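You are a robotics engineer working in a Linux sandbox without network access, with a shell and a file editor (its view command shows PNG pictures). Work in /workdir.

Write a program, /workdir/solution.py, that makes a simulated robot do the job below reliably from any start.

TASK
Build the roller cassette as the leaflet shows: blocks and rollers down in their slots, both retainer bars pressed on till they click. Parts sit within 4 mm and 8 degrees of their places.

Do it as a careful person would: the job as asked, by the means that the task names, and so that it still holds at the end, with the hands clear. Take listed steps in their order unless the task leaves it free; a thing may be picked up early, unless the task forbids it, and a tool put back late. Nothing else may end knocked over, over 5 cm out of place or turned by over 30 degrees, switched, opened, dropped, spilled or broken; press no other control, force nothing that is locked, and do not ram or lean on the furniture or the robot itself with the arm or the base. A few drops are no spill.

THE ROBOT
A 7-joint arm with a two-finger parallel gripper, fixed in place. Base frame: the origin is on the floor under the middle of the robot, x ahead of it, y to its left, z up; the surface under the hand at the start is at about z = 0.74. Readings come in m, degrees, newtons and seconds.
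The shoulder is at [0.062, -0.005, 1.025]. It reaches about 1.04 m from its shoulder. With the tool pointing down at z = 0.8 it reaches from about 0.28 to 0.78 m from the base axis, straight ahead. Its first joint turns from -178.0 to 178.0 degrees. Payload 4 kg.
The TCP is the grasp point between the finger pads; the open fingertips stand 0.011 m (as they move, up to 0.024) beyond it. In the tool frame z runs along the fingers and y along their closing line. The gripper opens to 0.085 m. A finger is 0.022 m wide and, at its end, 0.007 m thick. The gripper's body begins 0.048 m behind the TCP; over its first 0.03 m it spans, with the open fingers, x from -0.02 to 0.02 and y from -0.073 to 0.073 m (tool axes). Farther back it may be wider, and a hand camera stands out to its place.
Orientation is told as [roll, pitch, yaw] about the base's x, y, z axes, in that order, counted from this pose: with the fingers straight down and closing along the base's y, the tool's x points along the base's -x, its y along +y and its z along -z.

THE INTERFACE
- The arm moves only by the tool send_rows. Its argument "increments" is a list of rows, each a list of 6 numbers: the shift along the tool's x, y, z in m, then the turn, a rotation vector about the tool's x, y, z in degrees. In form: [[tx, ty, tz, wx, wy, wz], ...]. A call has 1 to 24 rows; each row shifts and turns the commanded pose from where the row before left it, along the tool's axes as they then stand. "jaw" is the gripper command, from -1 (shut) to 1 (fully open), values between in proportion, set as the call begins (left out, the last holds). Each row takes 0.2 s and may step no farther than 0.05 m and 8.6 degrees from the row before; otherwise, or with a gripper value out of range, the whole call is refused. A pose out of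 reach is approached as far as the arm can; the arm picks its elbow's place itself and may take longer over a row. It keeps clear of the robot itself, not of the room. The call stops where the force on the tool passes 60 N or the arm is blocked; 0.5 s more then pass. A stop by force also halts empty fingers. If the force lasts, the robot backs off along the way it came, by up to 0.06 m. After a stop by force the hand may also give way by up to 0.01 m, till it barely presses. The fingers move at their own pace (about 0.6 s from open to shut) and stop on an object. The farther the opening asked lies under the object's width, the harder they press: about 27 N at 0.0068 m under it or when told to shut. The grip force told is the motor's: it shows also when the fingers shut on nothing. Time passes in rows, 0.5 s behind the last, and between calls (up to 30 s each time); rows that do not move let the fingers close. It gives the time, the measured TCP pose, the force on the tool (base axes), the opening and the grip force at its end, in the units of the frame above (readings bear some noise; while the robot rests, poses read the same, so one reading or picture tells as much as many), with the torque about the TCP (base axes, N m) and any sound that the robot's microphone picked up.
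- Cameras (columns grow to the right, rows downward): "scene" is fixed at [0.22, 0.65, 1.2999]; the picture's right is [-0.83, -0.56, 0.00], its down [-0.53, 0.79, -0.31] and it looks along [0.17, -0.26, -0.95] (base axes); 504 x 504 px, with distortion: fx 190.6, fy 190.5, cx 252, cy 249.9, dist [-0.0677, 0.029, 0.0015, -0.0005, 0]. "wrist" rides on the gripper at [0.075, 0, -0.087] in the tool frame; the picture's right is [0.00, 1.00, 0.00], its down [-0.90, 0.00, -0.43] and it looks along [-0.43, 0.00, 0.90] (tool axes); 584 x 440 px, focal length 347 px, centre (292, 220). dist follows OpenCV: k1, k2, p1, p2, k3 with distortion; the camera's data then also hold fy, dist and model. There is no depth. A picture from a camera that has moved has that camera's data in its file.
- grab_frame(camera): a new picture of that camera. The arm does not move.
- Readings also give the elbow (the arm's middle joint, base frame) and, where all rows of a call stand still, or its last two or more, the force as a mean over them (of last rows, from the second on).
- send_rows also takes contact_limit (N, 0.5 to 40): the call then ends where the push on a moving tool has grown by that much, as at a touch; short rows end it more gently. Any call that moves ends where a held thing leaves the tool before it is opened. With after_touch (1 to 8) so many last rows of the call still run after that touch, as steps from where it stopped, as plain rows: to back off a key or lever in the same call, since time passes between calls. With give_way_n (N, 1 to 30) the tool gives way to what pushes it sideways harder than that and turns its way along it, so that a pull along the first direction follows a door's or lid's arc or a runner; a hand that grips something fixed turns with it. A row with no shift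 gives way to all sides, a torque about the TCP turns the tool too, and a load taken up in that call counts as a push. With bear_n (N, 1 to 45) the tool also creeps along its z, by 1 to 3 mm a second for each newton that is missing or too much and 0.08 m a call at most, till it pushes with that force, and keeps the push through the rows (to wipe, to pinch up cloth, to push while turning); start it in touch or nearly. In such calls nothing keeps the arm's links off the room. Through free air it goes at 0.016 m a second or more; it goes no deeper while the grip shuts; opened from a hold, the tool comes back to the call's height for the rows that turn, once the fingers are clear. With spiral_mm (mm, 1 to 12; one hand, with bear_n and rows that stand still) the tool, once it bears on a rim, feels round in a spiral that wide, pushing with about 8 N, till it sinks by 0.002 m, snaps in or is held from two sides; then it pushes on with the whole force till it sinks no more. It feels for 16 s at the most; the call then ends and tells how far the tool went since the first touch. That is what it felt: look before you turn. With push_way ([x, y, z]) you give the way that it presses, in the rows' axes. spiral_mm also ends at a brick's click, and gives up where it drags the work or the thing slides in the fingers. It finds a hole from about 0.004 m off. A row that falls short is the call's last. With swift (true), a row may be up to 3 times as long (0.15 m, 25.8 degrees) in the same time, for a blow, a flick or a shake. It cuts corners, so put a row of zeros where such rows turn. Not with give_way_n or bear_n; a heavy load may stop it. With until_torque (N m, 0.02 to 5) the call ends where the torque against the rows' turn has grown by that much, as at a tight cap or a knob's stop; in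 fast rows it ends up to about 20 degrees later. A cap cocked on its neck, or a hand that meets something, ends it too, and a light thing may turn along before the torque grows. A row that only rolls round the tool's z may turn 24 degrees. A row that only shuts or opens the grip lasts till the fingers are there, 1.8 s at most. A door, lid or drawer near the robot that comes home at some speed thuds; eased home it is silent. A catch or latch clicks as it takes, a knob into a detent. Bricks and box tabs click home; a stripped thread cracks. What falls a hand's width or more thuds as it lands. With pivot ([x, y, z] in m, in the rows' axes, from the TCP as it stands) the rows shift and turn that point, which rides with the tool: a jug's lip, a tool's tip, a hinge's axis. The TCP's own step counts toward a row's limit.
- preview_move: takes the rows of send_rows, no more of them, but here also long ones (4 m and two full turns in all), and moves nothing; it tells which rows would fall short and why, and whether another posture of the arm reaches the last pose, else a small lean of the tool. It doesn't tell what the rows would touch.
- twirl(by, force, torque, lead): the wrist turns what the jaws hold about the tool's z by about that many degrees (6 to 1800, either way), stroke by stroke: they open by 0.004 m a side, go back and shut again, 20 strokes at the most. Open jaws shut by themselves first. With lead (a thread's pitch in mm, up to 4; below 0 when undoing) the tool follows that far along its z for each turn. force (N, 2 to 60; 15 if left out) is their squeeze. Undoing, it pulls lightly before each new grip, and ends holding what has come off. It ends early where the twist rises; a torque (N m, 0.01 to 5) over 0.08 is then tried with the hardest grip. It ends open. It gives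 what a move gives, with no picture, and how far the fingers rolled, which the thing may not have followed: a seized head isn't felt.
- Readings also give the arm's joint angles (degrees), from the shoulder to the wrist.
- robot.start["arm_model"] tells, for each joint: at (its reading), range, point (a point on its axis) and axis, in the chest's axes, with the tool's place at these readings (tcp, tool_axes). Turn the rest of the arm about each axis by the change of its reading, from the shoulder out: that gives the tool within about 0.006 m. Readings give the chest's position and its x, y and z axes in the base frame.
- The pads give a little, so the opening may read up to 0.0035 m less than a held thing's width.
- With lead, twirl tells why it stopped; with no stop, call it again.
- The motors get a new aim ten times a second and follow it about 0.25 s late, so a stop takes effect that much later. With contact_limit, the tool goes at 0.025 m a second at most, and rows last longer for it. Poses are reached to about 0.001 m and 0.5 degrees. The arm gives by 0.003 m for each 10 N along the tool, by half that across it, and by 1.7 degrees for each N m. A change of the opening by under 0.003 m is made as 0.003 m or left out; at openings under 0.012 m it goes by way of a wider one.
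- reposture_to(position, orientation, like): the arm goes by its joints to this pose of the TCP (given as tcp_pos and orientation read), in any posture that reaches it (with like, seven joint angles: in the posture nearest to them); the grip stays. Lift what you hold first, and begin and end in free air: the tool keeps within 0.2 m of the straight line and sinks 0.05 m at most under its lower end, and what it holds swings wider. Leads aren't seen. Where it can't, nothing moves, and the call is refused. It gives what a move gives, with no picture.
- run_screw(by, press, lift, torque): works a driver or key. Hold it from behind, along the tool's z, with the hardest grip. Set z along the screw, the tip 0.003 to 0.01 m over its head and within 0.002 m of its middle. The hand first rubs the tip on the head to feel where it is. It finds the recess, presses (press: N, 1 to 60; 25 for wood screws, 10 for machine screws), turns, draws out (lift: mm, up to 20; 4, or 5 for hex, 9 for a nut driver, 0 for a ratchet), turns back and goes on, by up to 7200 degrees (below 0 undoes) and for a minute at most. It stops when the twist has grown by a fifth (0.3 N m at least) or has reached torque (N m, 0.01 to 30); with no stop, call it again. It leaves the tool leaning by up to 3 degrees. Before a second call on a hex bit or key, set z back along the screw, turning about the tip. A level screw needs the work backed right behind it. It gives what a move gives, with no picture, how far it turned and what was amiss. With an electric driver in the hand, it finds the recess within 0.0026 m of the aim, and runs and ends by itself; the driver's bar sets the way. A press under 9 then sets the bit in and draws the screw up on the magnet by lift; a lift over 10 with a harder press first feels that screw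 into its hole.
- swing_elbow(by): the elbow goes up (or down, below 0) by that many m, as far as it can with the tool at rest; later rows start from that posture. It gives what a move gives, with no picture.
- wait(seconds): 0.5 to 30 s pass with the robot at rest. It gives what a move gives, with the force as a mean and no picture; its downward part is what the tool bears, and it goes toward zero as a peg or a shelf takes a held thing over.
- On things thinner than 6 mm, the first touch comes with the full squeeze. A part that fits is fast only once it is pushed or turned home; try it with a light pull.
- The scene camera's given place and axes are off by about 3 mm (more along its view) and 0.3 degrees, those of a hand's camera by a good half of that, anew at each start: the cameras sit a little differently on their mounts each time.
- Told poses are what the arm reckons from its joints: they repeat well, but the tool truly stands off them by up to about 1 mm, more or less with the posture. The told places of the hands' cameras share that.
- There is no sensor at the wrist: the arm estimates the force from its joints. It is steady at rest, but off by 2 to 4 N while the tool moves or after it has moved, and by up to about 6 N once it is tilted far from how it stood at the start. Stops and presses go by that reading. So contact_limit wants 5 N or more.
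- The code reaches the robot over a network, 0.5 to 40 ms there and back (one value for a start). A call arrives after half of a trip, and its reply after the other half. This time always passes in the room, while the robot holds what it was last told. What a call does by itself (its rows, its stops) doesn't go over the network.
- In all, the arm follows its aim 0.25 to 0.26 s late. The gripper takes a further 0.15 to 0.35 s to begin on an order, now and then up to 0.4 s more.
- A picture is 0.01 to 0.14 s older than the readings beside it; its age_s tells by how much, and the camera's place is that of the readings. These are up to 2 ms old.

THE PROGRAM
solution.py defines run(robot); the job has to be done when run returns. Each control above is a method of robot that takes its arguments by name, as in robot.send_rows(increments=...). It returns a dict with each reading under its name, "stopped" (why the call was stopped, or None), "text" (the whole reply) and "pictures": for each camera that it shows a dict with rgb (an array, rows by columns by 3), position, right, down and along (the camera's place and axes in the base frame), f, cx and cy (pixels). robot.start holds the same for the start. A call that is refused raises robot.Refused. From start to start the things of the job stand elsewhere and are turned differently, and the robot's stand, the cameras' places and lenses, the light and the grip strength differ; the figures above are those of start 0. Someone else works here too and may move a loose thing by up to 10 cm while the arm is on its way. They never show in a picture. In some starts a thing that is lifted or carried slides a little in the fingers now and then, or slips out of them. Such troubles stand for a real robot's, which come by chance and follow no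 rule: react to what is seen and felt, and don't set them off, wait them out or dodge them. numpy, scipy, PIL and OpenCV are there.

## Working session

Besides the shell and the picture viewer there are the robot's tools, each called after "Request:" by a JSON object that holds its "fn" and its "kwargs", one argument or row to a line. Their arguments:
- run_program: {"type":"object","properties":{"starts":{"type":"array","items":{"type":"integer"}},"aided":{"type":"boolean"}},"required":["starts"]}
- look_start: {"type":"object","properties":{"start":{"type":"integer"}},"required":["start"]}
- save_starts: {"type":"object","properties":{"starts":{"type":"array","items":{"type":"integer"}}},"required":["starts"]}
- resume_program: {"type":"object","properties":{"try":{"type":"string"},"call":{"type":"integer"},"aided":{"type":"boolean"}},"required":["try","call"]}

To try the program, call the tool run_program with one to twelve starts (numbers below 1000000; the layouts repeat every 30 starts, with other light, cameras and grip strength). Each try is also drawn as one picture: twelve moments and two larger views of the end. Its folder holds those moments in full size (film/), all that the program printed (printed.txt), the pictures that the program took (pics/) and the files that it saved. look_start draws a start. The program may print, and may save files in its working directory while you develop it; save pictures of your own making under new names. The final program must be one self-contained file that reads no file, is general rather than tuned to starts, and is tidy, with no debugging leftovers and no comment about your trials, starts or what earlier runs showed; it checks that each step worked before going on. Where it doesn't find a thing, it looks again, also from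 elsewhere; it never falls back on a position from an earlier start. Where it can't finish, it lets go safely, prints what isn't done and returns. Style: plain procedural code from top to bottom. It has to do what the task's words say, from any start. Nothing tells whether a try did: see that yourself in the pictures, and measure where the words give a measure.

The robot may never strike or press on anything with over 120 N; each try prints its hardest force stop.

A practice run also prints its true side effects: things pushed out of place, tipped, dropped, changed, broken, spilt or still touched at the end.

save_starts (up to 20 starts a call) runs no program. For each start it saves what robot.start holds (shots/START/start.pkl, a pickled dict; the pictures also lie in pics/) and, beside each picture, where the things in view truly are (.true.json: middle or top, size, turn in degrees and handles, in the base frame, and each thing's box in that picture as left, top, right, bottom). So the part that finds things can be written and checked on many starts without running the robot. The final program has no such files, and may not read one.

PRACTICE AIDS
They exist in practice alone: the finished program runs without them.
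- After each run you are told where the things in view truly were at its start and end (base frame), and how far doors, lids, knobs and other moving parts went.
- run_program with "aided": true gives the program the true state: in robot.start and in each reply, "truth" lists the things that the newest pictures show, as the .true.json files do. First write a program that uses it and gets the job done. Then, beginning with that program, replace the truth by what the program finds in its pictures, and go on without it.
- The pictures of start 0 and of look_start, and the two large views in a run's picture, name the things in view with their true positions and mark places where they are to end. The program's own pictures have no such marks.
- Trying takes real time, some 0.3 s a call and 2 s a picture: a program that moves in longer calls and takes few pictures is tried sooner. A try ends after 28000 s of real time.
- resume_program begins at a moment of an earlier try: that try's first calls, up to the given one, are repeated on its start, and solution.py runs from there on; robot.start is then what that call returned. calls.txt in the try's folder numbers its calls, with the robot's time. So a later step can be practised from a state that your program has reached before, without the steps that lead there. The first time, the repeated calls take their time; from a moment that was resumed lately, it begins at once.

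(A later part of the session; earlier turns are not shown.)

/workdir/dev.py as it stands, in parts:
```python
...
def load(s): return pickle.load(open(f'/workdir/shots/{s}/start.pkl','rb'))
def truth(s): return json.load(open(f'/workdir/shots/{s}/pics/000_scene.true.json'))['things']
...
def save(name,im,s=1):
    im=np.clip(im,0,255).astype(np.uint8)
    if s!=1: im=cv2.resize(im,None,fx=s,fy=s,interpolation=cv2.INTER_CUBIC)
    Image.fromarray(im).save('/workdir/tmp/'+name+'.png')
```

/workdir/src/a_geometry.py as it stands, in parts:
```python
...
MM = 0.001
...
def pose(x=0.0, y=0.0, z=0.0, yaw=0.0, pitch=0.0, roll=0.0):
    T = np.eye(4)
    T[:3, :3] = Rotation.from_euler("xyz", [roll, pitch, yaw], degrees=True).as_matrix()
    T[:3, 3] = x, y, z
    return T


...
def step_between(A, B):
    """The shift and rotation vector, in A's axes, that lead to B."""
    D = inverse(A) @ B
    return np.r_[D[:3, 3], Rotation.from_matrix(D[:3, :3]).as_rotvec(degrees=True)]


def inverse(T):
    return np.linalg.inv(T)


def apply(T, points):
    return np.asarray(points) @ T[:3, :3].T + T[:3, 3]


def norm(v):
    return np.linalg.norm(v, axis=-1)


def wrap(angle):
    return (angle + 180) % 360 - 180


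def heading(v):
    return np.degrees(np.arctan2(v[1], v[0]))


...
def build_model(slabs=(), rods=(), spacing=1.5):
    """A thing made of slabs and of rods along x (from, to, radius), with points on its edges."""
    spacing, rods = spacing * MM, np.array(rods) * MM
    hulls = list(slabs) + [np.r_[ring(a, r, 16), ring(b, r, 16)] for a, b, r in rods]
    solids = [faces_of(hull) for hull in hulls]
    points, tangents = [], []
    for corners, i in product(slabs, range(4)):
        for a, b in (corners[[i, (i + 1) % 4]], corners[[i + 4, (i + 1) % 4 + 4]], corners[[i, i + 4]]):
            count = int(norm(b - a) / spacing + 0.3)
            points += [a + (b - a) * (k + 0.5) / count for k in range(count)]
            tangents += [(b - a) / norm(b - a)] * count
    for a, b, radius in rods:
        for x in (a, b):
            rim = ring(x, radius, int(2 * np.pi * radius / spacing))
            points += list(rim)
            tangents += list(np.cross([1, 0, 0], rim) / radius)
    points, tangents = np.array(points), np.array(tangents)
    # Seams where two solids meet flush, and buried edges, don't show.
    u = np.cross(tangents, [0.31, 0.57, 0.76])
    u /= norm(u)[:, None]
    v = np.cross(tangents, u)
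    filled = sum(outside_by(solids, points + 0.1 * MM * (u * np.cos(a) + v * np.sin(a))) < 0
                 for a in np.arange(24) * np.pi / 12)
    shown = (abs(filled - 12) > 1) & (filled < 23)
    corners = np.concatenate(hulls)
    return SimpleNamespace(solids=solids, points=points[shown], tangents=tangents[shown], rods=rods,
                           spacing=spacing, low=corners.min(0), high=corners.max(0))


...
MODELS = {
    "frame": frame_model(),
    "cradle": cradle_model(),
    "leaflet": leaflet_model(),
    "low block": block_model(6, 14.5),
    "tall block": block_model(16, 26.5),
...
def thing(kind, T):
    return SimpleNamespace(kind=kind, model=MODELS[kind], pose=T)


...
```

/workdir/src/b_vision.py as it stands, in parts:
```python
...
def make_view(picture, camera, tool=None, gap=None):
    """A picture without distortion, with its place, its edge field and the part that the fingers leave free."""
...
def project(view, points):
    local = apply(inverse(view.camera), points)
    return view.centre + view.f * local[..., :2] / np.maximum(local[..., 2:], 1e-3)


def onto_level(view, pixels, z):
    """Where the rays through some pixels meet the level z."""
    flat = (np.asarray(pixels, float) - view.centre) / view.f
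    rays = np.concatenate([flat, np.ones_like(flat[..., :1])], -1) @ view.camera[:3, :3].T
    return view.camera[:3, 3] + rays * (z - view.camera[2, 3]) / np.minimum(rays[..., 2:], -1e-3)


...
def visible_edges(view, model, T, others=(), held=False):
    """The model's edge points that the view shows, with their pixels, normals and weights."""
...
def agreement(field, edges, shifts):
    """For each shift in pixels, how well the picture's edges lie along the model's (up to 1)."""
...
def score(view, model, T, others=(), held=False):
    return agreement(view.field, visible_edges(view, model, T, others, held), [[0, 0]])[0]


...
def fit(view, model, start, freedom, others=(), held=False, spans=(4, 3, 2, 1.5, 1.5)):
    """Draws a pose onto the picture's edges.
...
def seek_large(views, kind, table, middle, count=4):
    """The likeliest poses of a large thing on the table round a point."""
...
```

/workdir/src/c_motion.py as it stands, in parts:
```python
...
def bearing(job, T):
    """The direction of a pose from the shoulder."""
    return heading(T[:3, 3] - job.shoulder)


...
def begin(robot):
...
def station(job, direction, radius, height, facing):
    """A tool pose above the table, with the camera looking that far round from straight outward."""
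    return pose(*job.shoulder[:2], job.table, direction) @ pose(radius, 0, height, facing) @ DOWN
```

Request:
{"fn": "run_program", "kwargs": {
  "starts": [0,1,5,6,8,12,18,22],
  "aided": true
}}

```text
start 0: the program ran to its end; ended at 45 s after 22 calls; force stops 0; side effects: none; picture: runs/008_start0/film.png
truly, at the start (base frame, m): cassette frame middle [0.376, 0.475, 0.787], turned -176.0 degrees; low bearing block middle [0.767, 0.356, 0.747], turned -160.0 degrees; low bearing block middle [0.751, 0.25, 0.747], turned -79.0 degrees; low bearing block middle [0.634, 0.378, 0.747], turned -48.0 degrees; low bearing block middle [0.508, 0.234, 0.747], turned 93.0 degrees; tall bearing block middle [0.508, 0.167, 0.753], turned 82.0 degrees; tall bearing block middle [0.373, 0.249, 0.753], turned 139.0 degrees; tall bearing block middle [0.672, 0.188, 0.753], turned -101.0 degrees; tall bearing block middle [0.542, 0.402, 0.753], turned 107.0 degrees; metal roller middle [0.091, 0.557, 0.77], turned -45.0 degrees; rubber roller middle [0.126, 0.593, 0.77], turned -45.0 degrees; metal roller middle [0.161, 0.629, 0.77], turned -45.0 degrees; rubber roller middle [0.196, 0.664, 0.77], turned -45.0 degrees; adhesive roll middle [0.239, 0.707, 0.77], turned -45.0 degrees; retainer bar middle [0.645, 0.452, 0.749], turned 23.0 degrees; retainer bar middle [0.419, 0.168, 0.749], turned 40.0 degrees
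truly, at the end (base frame, m): cassette frame middle [0.376, 0.475, 0.787], turned -176.0 degrees; low bearing block middle [0.767, 0.356, 0.747], turned -160.0 degrees; low bearing block middle [0.751, 0.25, 0.747], turned -79.0 degrees; low bearing block middle [0.634, 0.378, 0.747], turned -48.0 degrees; low bearing block middle [0.508, 0.234, 0.747], turned 93.0 degrees; tall bearing block middle [0.508, 0.167, 0.753], turned 82.0 degrees; tall bearing block middle [0.373, 0.249, 0.753], turned 139.0 degrees; tall bearing block middle [0.672, 0.188, 0.753], turned -101.0 degrees; tall bearing block middle [0.542, 0.402, 0.753], turned 107.0 degrees; metal roller middle [0.091, 0.557, 0.77], turned -45.0 degrees; rubber roller middle [0.126, 0.593, 0.77], turned -45.0 degrees; metal roller middle [0.161, 0.629, 0.77], turned -45.0 degrees; rubber roller middle [0.196, 0.664, 0.77], turned -45.0 degrees; adhesive roll middle [0.239, 0.707, 0.77], turned -45.0 degrees; retainer bar middle [0.645, 0.452, 0.749], turned 23.0 degrees; retainer bar middle [0.419, 0.168, 0.749], turned 40.0 degrees
[43.9, 30.8, 26.6, 114.2, -21.0, 39.7, -54.3] 45.1

start 1: the program ran to its end; ended at 46 s after 22 calls; force stops 0; side effects: none; picture: runs/008_start1/film.png
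truly, at the start (base frame, m): cassette frame middle [0.559, 0.057, 0.787], turned -168.0 degrees; low bearing block middle [0.396, 0.098, 0.747], turned -36.0 degrees; low bearing block middle [0.435, -0.263, 0.747], turned 156.0 degrees; low bearing block middle [0.619, -0.138, 0.747], turned 115.0 degrees; low bearing block middle [0.719, -0.241, 0.747], turned -113.0 degrees; tall bearing block middle [0.74, -0.192, 0.753], turned 135.0 degrees; tall bearing block middle [0.532, -0.353, 0.753], turned 80.0 degrees; tall bearing block middle [0.549, -0.057, 0.753], turned 2.0 degrees; tall bearing block middle [0.624, -0.231, 0.753], turned 121.0 degrees; metal roller middle [0.463, 0.337, 0.77], turned -75.0 degrees; rubber roller middle [0.511, 0.35, 0.77], turned -75.0 degrees; metal roller middle [0.559, 0.364, 0.77], turned -75.0 degrees; rubber roller middle [0.607, 0.377, 0.77], turned -75.0 degrees; adhesive roll middle [0.665, 0.393, 0.77], turned -75.0 degrees; retainer bar middle [0.514, -0.266, 0.749], turned 112.0 degrees; retainer bar middle [0.58, -0.37, 0.749], turned -1.0 degrees
truly, at the end (base frame, m): cassette frame middle [0.559, 0.057, 0.787], turned -168.0 degrees; low bearing block middle [0.396, 0.098, 0.747], turned -36.0 degrees; low bearing block middle [0.435, -0.263, 0.747], turned 156.0 degrees; low bearing block middle [0.619, -0.138, 0.747], turned 115.0 degrees; low bearing block middle [0.719, -0.241, 0.747], turned -113.0 degrees; tall bearing block middle [0.74, -0.192, 0.753], turned 135.0 degrees; tall bearing block middle [0.532, -0.353, 0.753], turned 80.0 degrees; tall bearing block middle [0.549, -0.057, 0.753], turned 2.0 degrees; tall bearing block middle [0.624, -0.231, 0.753], turned 121.0 degrees; metal roller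 middle [0.463, 0.337, 0.77], turned -75.0 degrees; rubber roller middle [0.511, 0.35, 0.77], turned -75.0 degrees; metal roller middle [0.559, 0.364, 0.77], turned -75.0 degrees; rubber roller middle [0.607, 0.377, 0.77], turned -75.0 degrees; adhesive roll middle [0.665, 0.393, 0.77], turned -75.0 degrees; retainer bar middle [0.514, -0.266, 0.749], turned 112.0 degrees; retainer bar middle [0.58, -0.37, 0.749], turned -1.0 degrees
[-38.3, 43.1, -13.3, 86.7, 11.8, 51.7, 43.5] 45.8

start 5: the program ran to its end; ended at 34 s after 18 calls; force stops 0; side effects: none; picture: runs/008_start5/film.png
truly, at the start (base frame, m): cassette frame middle [0.376, 0.543, 0.787], turned 44.0 degrees; low bearing block middle [0.619, 0.322, 0.747], turned 146.0 degrees; low bearing block middle [0.528, 0.621, 0.747], turned -136.0 degrees; low bearing block middle [0.688, 0.209, 0.747], turned 52.0 degrees; low bearing block middle [0.385, 0.37, 0.747], turned -39.0 degrees; tall bearing block middle [0.421, 0.447, 0.753], turned -174.0 degrees; tall bearing block middle [0.26, 0.445, 0.753], turned -78.0 degrees; tall bearing block middle [0.538, 0.392, 0.753], turned -55.0 degrees; tall bearing block middle [0.484, 0.343, 0.753], turned 100.0 degrees; metal roller middle [0.066, 0.682, 0.77], turned -66.0 degrees; rubber roller middle [0.112, 0.702, 0.77], turned -66.0 degrees; metal roller middle [0.157, 0.723, 0.77], turned -66.0 degrees; rubber roller middle [0.203, 0.743, 0.77], turned -66.0 degrees; adhesive roll middle [0.258, 0.767, 0.77], turned -66.0 degrees; retainer bar middle [0.678, 0.369, 0.749], turned -146.0 degrees; retainer bar middle [0.561, 0.25, 0.749], turned 22.0 degrees
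truly, at the end (base frame, m): cassette frame middle [0.376, 0.543, 0.787], turned 44.0 degrees; low bearing block middle [0.619, 0.322, 0.747], turned 146.0 degrees; low bearing block middle [0.528, 0.621, 0.747], turned -136.0 degrees; low bearing block middle [0.688, 0.209, 0.747], turned 52.0 degrees; low bearing block middle [0.385, 0.37, 0.747], turned -39.0 degrees; tall bearing block middle [0.421, 0.447, 0.753], turned -174.0 degrees; tall bearing block middle [0.26, 0.445, 0.753], turned -78.0 degrees; tall bearing block middle [0.538, 0.392, 0.753], turned -55.0 degrees; tall bearing block middle [0.484, 0.343, 0.753], turned 100.0 degrees; metal roller middle [0.066, 0.682, 0.77], turned -66.0 degrees; rubber roller middle [0.112, 0.702, 0.77], turned -66.0 degrees; metal roller middle [0.157, 0.723, 0.77], turned -66.0 degrees; rubber roller middle [0.203, 0.743, 0.77], turned -66.0 degrees; adhesive roll middle [0.258, 0.767, 0.77], turned -66.0 degrees; retainer bar middle [0.678, 0.369, 0.749], turned -146.0 degrees; retainer bar middle [0.561, 0.25, 0.749], turned 22.0 degrees
[24.9, 45.7, -2.5, 79.2, 1.9, 55.1, 84.1] 34.1

start 6: the program ran to its end; ended at 40 s after 20 calls; force stops 0; side effects: none; picture: runs/008_start6/film.png
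truly, at the start (base frame, m): cassette frame middle [0.357, 0.561, 0.787], turned -134.0 degrees; low bearing block middle [0.18, 0.463, 0.747], turned -59.0 degrees; low bearing block middle [0.25, 0.408, 0.747], turned -142.0 degrees; low bearing block middle [0.466, 0.129, 0.747], turned -92.0 degrees; low bearing block middle [0.491, 0.22, 0.747], turned -110.0 degrees; tall bearing block middle [0.398, 0.277, 0.753], turned -124.0 degrees; tall bearing block middle [0.35, 0.304, 0.753], turned 35.0 degrees; tall bearing block middle [0.535, 0.195, 0.753], turned 72.0 degrees; tall bearing block middle [0.527, 0.317, 0.753], turned 153.0 degrees; metal roller middle [0.042, 0.689, 0.77], turned -76.0 degrees; rubber roller middle [0.091, 0.702, 0.77], turned -76.0 degrees; metal roller middle [0.139, 0.714, 0.77], turned -76.0 degrees; rubber roller middle [0.188, 0.727, 0.77], turned -76.0 degrees; adhesive roll middle [0.246, 0.742, 0.77], turned -76.0 degrees; retainer bar middle [0.439, 0.399, 0.749], turned 10.0 degrees; retainer bar middle [0.618, 0.346, 0.749], turned -50.0 degrees
truly, at the end (base frame, m): cassette frame middle [0.357, 0.561, 0.787], turned -134.0 degrees; low bearing block middle [0.18, 0.463, 0.747], turned -59.0 degrees; low bearing block middle [0.25, 0.408, 0.747], turned -142.0 degrees; low bearing block middle [0.466, 0.129, 0.747], turned -92.0 degrees; low bearing block middle [0.491, 0.22, 0.747], turned -110.0 degrees; tall bearing block middle [0.398, 0.277, 0.753], turned -124.0 degrees; tall bearing block middle [0.35, 0.304, 0.753], turned 35.0 degrees; tall bearing block middle [0.535, 0.195, 0.753], turned 72.0 degrees; tall bearing block middle [0.527, 0.317, 0.753], turned 153.0 degrees; metal roller middle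 [0.042, 0.689, 0.77], turned -76.0 degrees; rubber roller middle [0.091, 0.702, 0.77], turned -76.0 degrees; metal roller middle [0.139, 0.714, 0.77], turned -76.0 degrees; rubber roller middle [0.188, 0.727, 0.77], turned -76.0 degrees; adhesive roll middle [0.246, 0.742, 0.77], turned -76.0 degrees; retainer bar middle [0.439, 0.399, 0.749], turned 10.0 degrees; retainer bar middle [0.618, 0.346, 0.749], turned -50.0 degrees
[51.3, 44.5, 8.8, 82.0, -7.6, 54.2, 59.5] 40.5

start 8: the program ran to its end; ended at 40 s after 21 calls; force stops 0; side effects: none; picture: runs/008_start8/film.png
truly, at the start (base frame, m): cassette frame middle [0.37, 0.422, 0.787], turned -145.0 degrees; low bearing block middle [0.57, 0.084, 0.747], turned 110.0 degrees; low bearing block middle [0.524, 0.26, 0.747], turned -164.0 degrees; low bearing block middle [0.488, 0.535, 0.747], turned -26.0 degrees; low bearing block middle [0.74, 0.194, 0.747], turned 17.0 degrees; tall bearing block middle [0.658, 0.372, 0.753], turned 147.0 degrees; tall bearing block middle [0.543, 0.497, 0.753], turned 5.0 degrees; tall bearing block middle [0.47, 0.342, 0.753], turned -128.0 degrees; tall bearing block middle [0.718, 0.028, 0.753], turned 103.0 degrees; metal roller middle [0.105, 0.602, 0.77], turned -73.0 degrees; rubber roller middle [0.153, 0.617, 0.77], turned -73.0 degrees; metal roller middle [0.201, 0.632, 0.77], turned -73.0 degrees; rubber roller middle [0.248, 0.647, 0.77], turned -73.0 degrees; adhesive roll middle [0.305, 0.664, 0.77], turned -73.0 degrees; retainer bar middle [0.798, 0.269, 0.749], turned -58.0 degrees; retainer bar middle [0.582, 0.183, 0.749], turned -101.0 degrees
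truly, at the end (base frame, m): cassette frame middle [0.37, 0.422, 0.787], turned -145.0 degrees; low bearing block middle [0.57, 0.084, 0.747], turned 110.0 degrees; low bearing block middle [0.524, 0.26, 0.747], turned -164.0 degrees; low bearing block middle [0.488, 0.535, 0.747], turned -26.0 degrees; low bearing block middle [0.74, 0.194, 0.747], turned 17.0 degrees; tall bearing block middle [0.658, 0.372, 0.753], turned 147.0 degrees; tall bearing block middle [0.543, 0.497, 0.753], turned 5.0 degrees; tall bearing block middle [0.47, 0.342, 0.753], turned -128.0 degrees; metal roller middle [0.105, 0.602, 0.77], turned -73.0 degrees; rubber roller middle [0.153, 0.617, 0.77], turned -73.0 degrees; metal roller middle [0.201, 0.632, 0.77], turned -73.0 degrees; rubber roller middle [0.248, 0.647, 0.77], turned -73.0 degrees; adhesive roll middle [0.305, 0.664, 0.77], turned -73.0 degrees; retainer bar middle [0.798, 0.269, 0.749], turned -58.0 degrees; retainer bar middle [0.582, 0.183, 0.749], turned -101.0 degrees
[43.5, 51.3, 46.0, 82.1, -38.9, 63.3, -1.5] 39.6

start 12: the program ran to its end; ended at 42 s after 21 calls; force stops 0; side effects: none; picture: runs/008_start12/film.png
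truly, at the start (base frame, m): cassette frame middle [0.312, 0.511, 0.787], turned -43.0 degrees; low bearing block middle [0.454, 0.437, 0.747], turned -96.0 degrees; low bearing block middle [0.496, 0.129, 0.747], turned 109.0 degrees; low bearing block middle [0.339, 0.227, 0.747], turned 64.0 degrees; low bearing block middle [0.234, 0.301, 0.747], turned 60.0 degrees; tall bearing block middle [0.525, 0.329, 0.753], turned -50.0 degrees; tall bearing block middle [0.507, 0.223, 0.753], turned 177.0 degrees; tall bearing block middle [0.424, 0.296, 0.753], turned -174.0 degrees; tall bearing block middle [0.408, 0.589, 0.753], turned -91.0 degrees; metal roller middle [-0.008, 0.611, 0.77], turned -45.0 degrees; rubber roller middle [0.027, 0.647, 0.77], turned -45.0 degrees; metal roller middle [0.062, 0.682, 0.77], turned -45.0 degrees; rubber roller middle [0.097, 0.718, 0.77], turned -45.0 degrees; adhesive roll middle [0.139, 0.76, 0.77], turned -45.0 degrees; retainer bar middle [0.291, 0.378, 0.749], turned 30.0 degrees; retainer bar middle [0.413, 0.208, 0.749], turned -140.0 degrees
truly, at the end (base frame, m): cassette frame middle [0.312, 0.511, 0.787], turned -43.0 degrees; low bearing block middle [0.454, 0.437, 0.747], turned -96.0 degrees; low bearing block middle [0.496, 0.129, 0.747], turned 109.0 degrees; low bearing block middle [0.339, 0.227, 0.747], turned 64.0 degrees; low bearing block middle [0.234, 0.301, 0.747], turned 60.0 degrees; tall bearing block middle [0.525, 0.329, 0.753], turned -50.0 degrees; tall bearing block middle [0.507, 0.223, 0.753], turned 177.0 degrees; tall bearing block middle [0.424, 0.296, 0.753], turned -174.0 degrees; tall bearing block middle [0.408, 0.589, 0.753], turned -91.0 degrees; metal roller middle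 [-0.008, 0.611, 0.77], turned -45.0 degrees; rubber roller middle [0.027, 0.647, 0.77], turned -45.0 degrees; metal roller middle [0.062, 0.682, 0.77], turned -45.0 degrees; rubber roller middle [0.097, 0.718, 0.77], turned -45.0 degrees; adhesive roll middle [0.139, 0.76, 0.77], turned -45.0 degrees; retainer bar middle [0.291, 0.378, 0.749], turned 30.0 degrees; retainer bar middle [0.413, 0.208, 0.749], turned -140.0 degrees
[55.5, 33.7, -4.2, 104.7, 3.4, 41.7, 58.7] 41.9

start 18: the program ran to its end; ended at 52 s after 25 calls; force stops 0; side effects: none; picture: runs/008_start18/film.png
truly, at the start (base frame, m): cassette frame middle [0.542, 0.107, 0.787], turned 48.0 degrees; low bearing block middle [0.396, -0.083, 0.747], turned 160.0 degrees; low bearing block middle [0.59, -0.073, 0.747], turned -116.0 degrees; low bearing block middle [0.356, -0.29, 0.747], turned -56.0 degrees; low bearing block middle [0.554, -0.234, 0.747], turned -42.0 degrees; tall bearing block middle [0.537, -0.17, 0.753], turned -31.0 degrees; tall bearing block middle [0.502, -0.261, 0.753], turned -119.0 degrees; tall bearing block middle [0.414, -0.177, 0.753], turned -112.0 degrees; tall bearing block middle [0.377, -0.367, 0.753], turned -28.0 degrees; metal roller middle [0.405, 0.437, 0.77], turned -112.0 degrees; rubber roller middle [0.452, 0.419, 0.77], turned -112.0 degrees; metal roller middle [0.498, 0.4, 0.77], turned -112.0 degrees; rubber roller middle [0.545, 0.382, 0.77], turned -112.0 degrees; adhesive roll middle [0.6, 0.36, 0.77], turned -112.0 degrees; retainer bar middle [0.484, -0.09, 0.749], turned 59.0 degrees; retainer bar middle [0.525, -0.339, 0.749], turned -112.0 degrees
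truly, at the end (base frame, m): cassette frame middle [0.542, 0.107, 0.787], turned 48.0 degrees; low bearing block middle [0.396, -0.083, 0.747], turned 160.0 degrees; low bearing block middle [0.59, -0.073, 0.747], turned -116.0 degrees; low bearing block middle [0.356, -0.29, 0.747], turned -56.0 degrees; tall bearing block middle [0.537, -0.17, 0.753], turned -31.0 degrees; tall bearing block middle [0.502, -0.261, 0.753], turned -119.0 degrees; tall bearing block middle [0.414, -0.177, 0.753], turned -112.0 degrees; tall bearing block middle [0.377, -0.367, 0.753], turned -28.0 degrees; metal roller middle [0.405, 0.437, 0.77], turned -112.0 degrees; rubber roller middle [0.452, 0.419, 0.77], turned -112.0 degrees; metal roller middle [0.498, 0.4, 0.77], turned -112.0 degrees; rubber roller middle [0.545, 0.382, 0.77], turned -112.0 degrees; adhesive roll middle [0.6, 0.36, 0.77], turned -112.0 degrees; retainer bar middle [0.484, -0.09, 0.749], turned 59.0 degrees; retainer bar middle [0.525, -0.339, 0.749], turned -112.0 degrees; leaflet middle [0.83, 0.188, 0.873], turned -102.0 degrees
short -53 time_s: 24.2
tcp_pos: [0.6061, -0.1035, 1.07]
orientation: [0.1, -0.2, -100.9]
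contact_force: [-0.1, -1.4, 0.7]
mean force: [-0.44, -1.4, 0.69]
torque: [0.11, -0.14, -0.06]
finger_gap: 0.0853
grip_force: 0.1
joint angles: [-20.0, 36.7, -21.3, 52.5, 12.7, 92.6, 82.4]
elbow: [0.292, -0.091, 1.3639]
joints allow a turn about the tool's z of: [280.0, -100.0]
chest position: [0.0, -0.0, 1.0249]
chest axes: [[1.0, 0.0, 0.0], [0.0, 1.0, 0.0], [0.0, 0.0, 1.0]]
[-7.7, 32.8, 6.1, 106.7, -5.0, 40.9, -14.5] 52.0

start 22: the program ran to its end; ended at 54 s after 25 calls; force stops 0; side effects: none; picture: runs/008_start22/film.png
truly, at the start (base frame, m): cassette frame middle [0.432, 0.382, 0.787], turned -45.0 degrees; low bearing block middle [0.528, 0.23, 0.747], turned -132.0 degrees; low bearing block middle [0.589, 0.014, 0.747], turned -109.0 degrees; low bearing block middle [0.632, 0.277, 0.747], turned 101.0 degrees; low bearing block middle [0.568, 0.211, 0.747], turned 123.0 degrees; tall bearing block middle [0.575, 0.369, 0.753], turned -136.0 degrees; tall bearing block middle [0.658, 0.156, 0.753], turned 29.0 degrees; tall bearing block middle [0.667, 0.238, 0.753], turned -65.0 degrees; tall bearing block middle [0.75, 0.035, 0.753], turned 15.0 degrees; metal roller middle [0.157, 0.449, 0.77], turned -27.0 degrees; rubber roller middle [0.179, 0.493, 0.77], turned -27.0 degrees; metal roller middle [0.202, 0.538, 0.77], turned -27.0 degrees; rubber roller middle [0.224, 0.583, 0.77], turned -27.0 degrees; adhesive roll middle [0.251, 0.636, 0.77], turned -27.0 degrees; retainer bar middle [0.597, 0.085, 0.749], turned 31.0 degrees; retainer bar middle [0.746, 0.239, 0.749], turned -142.0 degrees
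truly, at the end (base frame, m): cassette frame middle [0.432, 0.382, 0.787], turned -45.0 degrees; low bearing block middle [0.528, 0.23, 0.747], turned -132.0 degrees; low bearing block middle [0.589, 0.014, 0.747], turned -109.0 degrees; low bearing block middle [0.632, 0.277, 0.747], turned 101.0 degrees; low bearing block middle [0.568, 0.211, 0.747], turned 123.0 degrees; tall bearing block middle [0.575, 0.369, 0.753], turned -136.0 degrees; tall bearing block middle [0.658, 0.156, 0.753], turned 29.0 degrees; tall bearing block middle [0.667, 0.238, 0.753], turned -65.0 degrees; tall bearing block middle [0.75, 0.035, 0.753], turned 15.0 degrees; metal roller middle [0.157, 0.449, 0.77], turned -27.0 degrees; rubber roller middle [0.179, 0.493, 0.77], turned -27.0 degrees; metal roller middle [0.202, 0.538, 0.77], turned -27.0 degrees; rubber roller middle [0.224, 0.583, 0.77], turned -27.0 degrees; adhesive roll middle [0.251, 0.636, 0.77], turned -27.0 degrees; retainer bar middle [0.597, 0.085, 0.749], turned 31.0 degrees; retainer bar middle [0.746, 0.239, 0.749], turned -142.0 degrees
[26.1, 46.3, 30.5, 84.1, -25.7, 56.7, -48.1] 54.2
```

```bash
cd /workdir; ls runs/008_start0; cat > t1.py <<'E'
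from dev import *
exec(''.join(open(f).read() for f in sorted(glob.glob('src/[abc]_*.py'))))
for s in (0,1,6,18,22):
    job=begin(SimpleNamespace(start=load(s))); T=truth(s)
    c=[t for t in T if t['name']=='metal roller'][1]; az=bearing(job,pose(*c['centre']))
    for k,d in enumerate((22,-3,-28,-53)):
        v=pickle.load(open(f'runs/008_start{s}/v{k+1:03d}.pkl','rb'))
        e=step_between(station(job,az+d,.56,.33,-90),v['tool']); print(s,(e[:3]*1e3).round(1),e[3:].round(2),end=' | ')
    print()
ims=[np.hstack([pickle.load(open(f'runs/008_start{s}/v{k+1:03d}.pkl','rb'))['picture']['rgb'] for k in range(4)]) for s in (5,6,18)]
save('a',np.vstack(ims),.7)
E
python3 t1.py
```

```text
calls.txt
film
film.png
pics
printed.txt
solution.py
v001.pkl
v002.pkl
v003.pkl
v004.pkl
v005.pkl
v006.pkl
v007.pkl
v008.pkl
v009.pkl
0 [ 0.  -1.1 -0.7] [-0.    0.1   0.08] | 0 [ 0.2 -0.5 -1.4] [-0.1   0.2  -0.12] | 0 [ 0.7 -0.9 -0.9] [ 0.1  -0.1  -0.12] | 0 [ 0.1 -1.3 -1.4] [ 0.1  -0.1  -0.02] | 
1 [-0.2 -0.9  0.9] [ 0.1  -0.1  -0.18] | 1 [-0.1 -0.4  0.8] [0.1  0.1  0.12] | 1 [ 0.4 -0.9  0.3] [-0.1   0.   -0.08] | 1 [ 0.4 -0.5  0.2] [-0.1   0.1  -0.08] | 
6 [ 0.5 -0.3  0.4] [ 0.1  -0.   -0.12] | 6 [ 0.3 -0.9  0.4] [-0.1  -0.1   0.08] | 6 [ 0.2 -1.6  1.1] [0.   0.   0.08] | 6 [-0.3 -1.9  0.9] [ 0.1   0.2  -0.02] | 
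18 [-0.8  1.8 -0.1] [-0.1 -0.   0.4] | 18 [ 0.4  0.  -0.4] [0.1 0.1 0.4] | 18 [ 0.  -1.7 -0.3] [0.1 0.2 0.2] | 18 [-1.3 -4.2  0. ] [-0.1 -0.2  0.3] | 
22 [-0.1  0.2  0.7] [0.1  0.1  0.01] | 22 [ 0.2 -0.5  0.2] [ 0.1  -0.1   0.01] | 22 [ 0.4 -0.7  0. ] [ 0.2  -0.   -0.19] | 22 [ 0.3 -1.3 -0.3] [-0.2  -0.1  -0.19] | 
```

View /workdir/tmp/a.png

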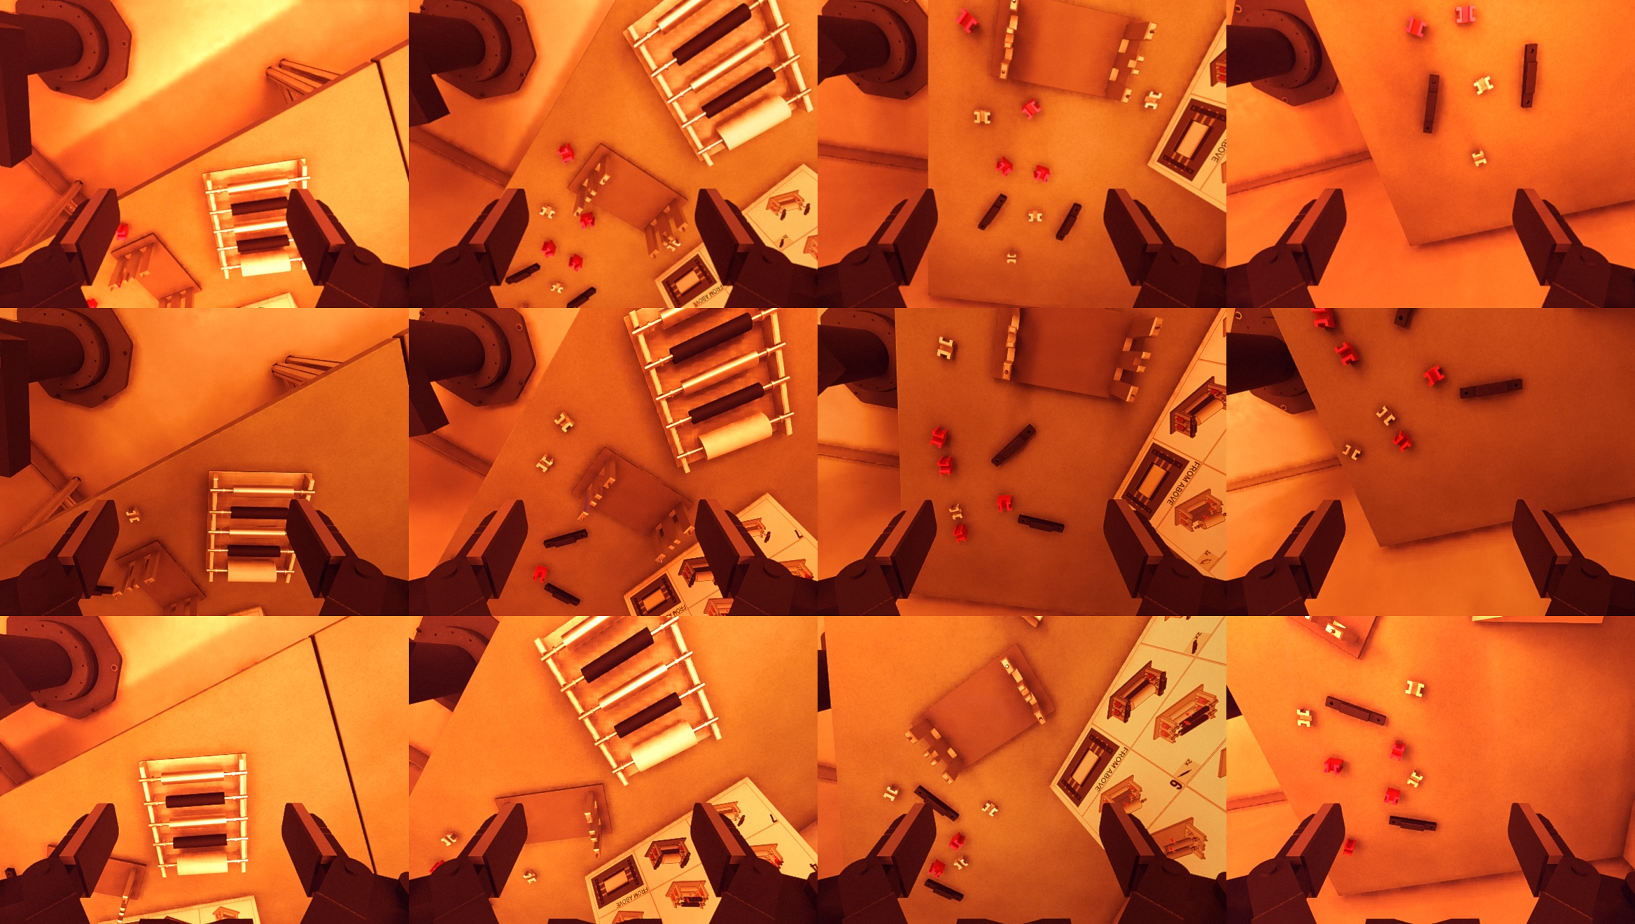

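```bash
cd /workdir; cat > src/b_vision2.py <<'E'


# ---------------------------------------------------------------- finding the loose parts

ON_TABLE = (10, 10, 0.5, 0.1, 0.1, 15)

# The ways a part can lie on the table (pitch, roll), each with the turn after which it repeats.
RESTS = {
    "block": [(0, 0, 180), (0, 180, 180), (90, 0, 360), (0, 90, 360)],
    "bar": [(0, 0, 180), (0, 180, 180), (90, 0, 360)],
}


def family(kind):
    return "block" if "block" in kind else "bar" if "bar" in kind else "roller"


def middle_of(part):
    return apply(part.pose, (part.model.low + part.model.high) / 2)


def corners_of(part):
    return apply(part.pose, list(product(*zip(part.model.low, part.model.high))))


def resting(model, pitch, roll):
    """The model's pose when it lies that way on a level, with its middle above the origin."""
    T = pose(pitch=pitch, roll=roll)
    corners = apply(T, list(product(*zip(model.low, model.high))))
    return pose(*-corners.mean(0)[:2], -corners[:, 2].min()) @ T


def upright_freedom(T, freedom):
    """A freedom told in level axes, in the axes of a part that lies on any of its sides."""
    return np.r_[abs(T[:3, :3].T) @ freedom[:3], abs(T[:3, :3].T) @ freedom[3:]]


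def silhouette(view, things):
    mask = np.zeros(view.free.shape, np.uint8)
    for item in things:
        for hull in item.model.hulls:
            corners = apply(item.pose, hull)
            if apply(inverse(view.camera), corners)[:, 2].min() > 0.005:
                outline = project(view, corners).clip(-9000, 9000).round().astype(np.int32)
                cv2.fillConvexPoly(mask, cv2.convexHull(outline), 1)
    return cv2.dilate(mask, np.ones((5, 5), np.uint8))


def blobs(view, table, known):
    """Patches that are paler, redder or darker than the table round them, with their areas on it."""
    bare = (view.free > 0) & (silhouette(view, known) == 0)
    if bare.mean() < 0.02:
        return []
    filled = np.where(bare[..., None], view.image, np.median(view.image[bare], axis=0))
    small = cv2.resize(filled, None, fx=0.25, fy=0.25, interpolation=cv2.INTER_AREA).astype(np.uint8)
    window = 2 * int(0.011 * view.f / (view.camera[2, 3] - table)) + 1
    ground = cv2.resize(cv2.medianBlur(small, max(window, 5)), view.free.shape[::-1])
    red, green, _ = np.moveaxis((view.image + 8) / (ground + 8.0), 2, 0)
    reddish = (green < 0.62 * red) & (red > 0.7)
    found = []
    for shade, mask in (("pale", green > 1.17), ("red", reddish), ("dark", (red < 0.66) & ~reddish)):
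        span = 2 * int(window / 5) + 1 if shade == "pale" else 3
        mask = cv2.morphologyEx((mask & bare).astype(np.uint8), cv2.MORPH_CLOSE, np.ones((span, span), np.uint8))
        for contour in cv2.findContours(mask, cv2.RETR_EXTERNAL, cv2.CHAIN_APPROX_SIMPLE)[0]:
            outline = onto_level(view, cv2.convexHull(contour)[:, 0], table + 0.013)[:, :2] / MM
            middle, sides, _ = cv2.minAreaRect(outline.astype(np.float32))
            found.append((shade, np.array(middle) * MM, min(sides), max(sides)))
    return found


def evidence(view, part, others):
    """Counts the part's edges that the picture shows against those that it lacks."""
    edges = visible_edges(view, part.model, part.pose, others)
    return (agreement(view.field, edges, [[0, 0]])[0] - 0.3) * edges.weights.sum()


def lay_on_blob(view, kind, spot, table, others, rests):
    """The way a part of this kind best explains a patch."""
    model = MODELS[kind]
    per_mm = view.f * MM / norm(view.camera[:3, 3] - [*spot, table])
    soft = cv2.GaussianBlur(view.field, (0, 0), max(0.7, 0.6 * per_mm))
    steps = np.linspace(-8, 8, 13) * per_mm
    shifts = np.array(list(product(steps, steps)))
    options = []
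    for pitch, roll, period in rests:
        rest, tries = resting(model, pitch, roll), []
        for yaw in np.arange(0, period, 10 if family(kind) == "block" else 4):
            T = pose(*spot, table, yaw) @ rest
            edges = visible_edges(view, model, T)
            votes = agreement(soft, edges, shifts)
            middle = middle_of(thing(kind, T))
            moved = onto_level(view, project(view, middle) + shifts[votes.argmax()], middle[2]) - middle
            tries.append((votes.max() * np.sqrt(edges.weights.sum()), pose(*moved) @ T))
        for _, T in sorted(tries, key=lambda entry: -entry[0])[:3]:
            spans = [max(1.5, k * per_mm) for k in (1.5, 1.2, 0.8, 0.5, 0.5)]
            options.append(thing(kind, fit(view, model, T, upright_freedom(T, ON_TABLE), others, spans=spans)))
    part = max(options, key=lambda option: evidence(view, option, others))
    part.quality = score(view, model, part.pose, others)
    return part


def loose_parts(view, table, known, rests=1):
    """The blocks and bars that a view shows on the table."""
    found = []
    for shade, spot, width, length in blobs(view, table, known):
        kind = {"pale": "low block", "red": "tall block", "dark": "retainer bar"}[shade]
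        if not (10 < width < 45 and 60 < length < 135 if shade == "dark" else 9 < width and 15 < length < 62):
            continue
        part = lay_on_blob(view, kind, spot, table, known, RESTS[family(kind)][:rests])
        part.size = (width, length)
        found.append(part)
    return found
E
sed -i 's/return SimpleNamespace(solids=solids, points=points\[shown\]/return SimpleNamespace(hulls=hulls, solids=solids, points=points[shown]/' src/a_geometry.py
cat > t0.py <<'E'
from dev import *
import time
exec(''.join(open(f).read() for f in sorted(glob.glob('src/[abc]_*.py'))))
def lv(f):
    d=pickle.load(open(f,'rb')); v=make_view(d['picture'],d['tool']@d['mount'],d['tool'],d['gap']); v.d=d; v.rgb=d['picture']['rgb']; return v
def draw(v,things,s=2,held=False,others=(),gam=.7):
    im=cv2.resize((255*(v.rgb/255)**gam).astype(np.uint8),None,fx=s,fy=s,interpolation=cv2.INTER_CUBIC)
    for t in things:
        for q in visible_edges(v,t.model,t.pose,others,held).pixels: cv2.circle(im,(int((q[0]+.5)*s),int((q[1]+.5)*s)),1,(0,255,255),-1)
    return im
def xy(T): return '(%.4f %.4f %.4f %.1f)'%(*T[:3,3],heading(T[:3,0]))
E
cat > t2.py <<'E'
from t0 import *
out={}
for s in (0,1,5,6,8,12,18,22):
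    V=[lv(f'runs/008_start{s}/v{k+1:03d}.pkl') for k in range(4)]; T=truth(s); f=T[0]; ro=[t for t in T if 'roll' in t['name']]
    print(s,end=' '); out[s]={}
    for kind in ('frame','cradle','leaflet'):
        B=seek_large(V,kind,.74,f['centre'],3); R=[]
        for b in B:
            v=max(V,key=lambda v:visible_edges(v,MODELS[kind],b).weights.sum())
            b=fit(v,MODELS[kind],b,(10,10,1,.1,.1,5),spans=(5,4,3,2,1.5,1.5)); R.append((round(float(score(v,MODELS[kind],b)),2),b))
        out[s][kind]=R[0][1]
        if kind=='frame': print('F',[(round(norm(b[:2,3]-f['centre'][:2])*1e3,1).item(),round(b[2,3]*1e3-740,1).item(),round(wrap(2*(heading(b[:3,0])-f['yaw']))/2),q) for q,b in R[:2]],end=' ')
        elif kind=='cradle': print('C',[(round(norm(apply(b,[0,-.0085,0])[:2]-ro[2]['centre'][:2])*1e3),round(wrap(heading(b[:3,0])-ro[2]['yaw'])),q) for q,b in R[:2]],end=' ')
        else: print('L',[(b[:2,3].round(3).tolist(),round(heading(b[:3,0])),q) for q,b in R])
pickle.dump(out,open('tmp/large.pkl','wb'))
E
time python3 -u t2.py
```

```text
0 F [(0.7, 0.9, 0, 0.62), (274.9, -0.3, -46, 0.14)] C [(4, 0, 0.58), (26, -180, 0.35)] L [([0.489, 0.697], 134, 0.43), ([-0.029, 0.891], -136, 0.41), ([0.493, 0.693], -46, 0.97)]
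1 F [(0.9, -0.6, 0, 0.48), (291.0, 0.3, -81, 0.13)] C [(4, 0, 0.62), (26, -180, 0.43)] L [([0.567, 0.702], 180, 0.4), ([0.771, 0.192], 84, 0.43), ([0.77, 0.195], -96, 0.96)]
5 F [(0.6, -1.0, 0, 0.57), (301.1, -0.0, 74, 0.2)] C [(4, 0, 0.62), (23, -180, 0.41)] L [([0.509, 0.728], 130, 0.55), ([-0.1, 0.891], -138, 0.36), ([-0.083, 0.493], -45, 0.35)]
6 F [(1.0, 0.2, 0, 0.44), (285.4, -0.2, 54, 0.14)] C [(1, 0, 0.52), (24, -180, 0.39)] L [([0.523, 0.663], 128, 0.36), ([0.521, 0.661], -52, 0.95), ([0.817, 0.125], 46, 0.4)]
8 F [(0.3, -0.6, 0, 0.62), (279.5, 0.1, 71, 0.19)] C [(2, 0, 0.54), (23, -180, 0.34)] L [([0.564, 0.651], 131, 0.45), ([0.565, 0.648], -49, 0.96), ([-0.048, 0.87], -136, 0.27)]
12 F [(2.3, -0.6, 0, 0.5), (304.5, 0.5, -4, 0.15)] C [(2, 1, 0.53), (16, -179, 0.41)] L [([-0.146, 0.919], -135, 0.78), ([-0.154, 0.911], -135, 0.64), ([-0.207, 0.853], -133, 0.26)]
18 F [(1.3, 0.6, 0, 0.52), (321.5, -0.9, 23, 0.2)] C [(1, 1, 0.44), (21, -179, 0.34)] L [([0.501, 0.703], -180, 0.4), ([0.495, 0.698], 0, 0.85), ([0.739, 0.205], -101, 0.98)]
22 F [(1.5, 0.6, 0, 0.62), (269.8, -0.5, 20, 0.14)] C [(5, 0, 0.62), (29, -180, 0.43)] L [([0.618, 0.491], 129, 0.39), ([0.125, 0.909], -135, 0.49), ([0.112, 0.893], -134, 0.4)]
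real	1m42.989s
user	1m39.439s
sys	0m6.032s
```

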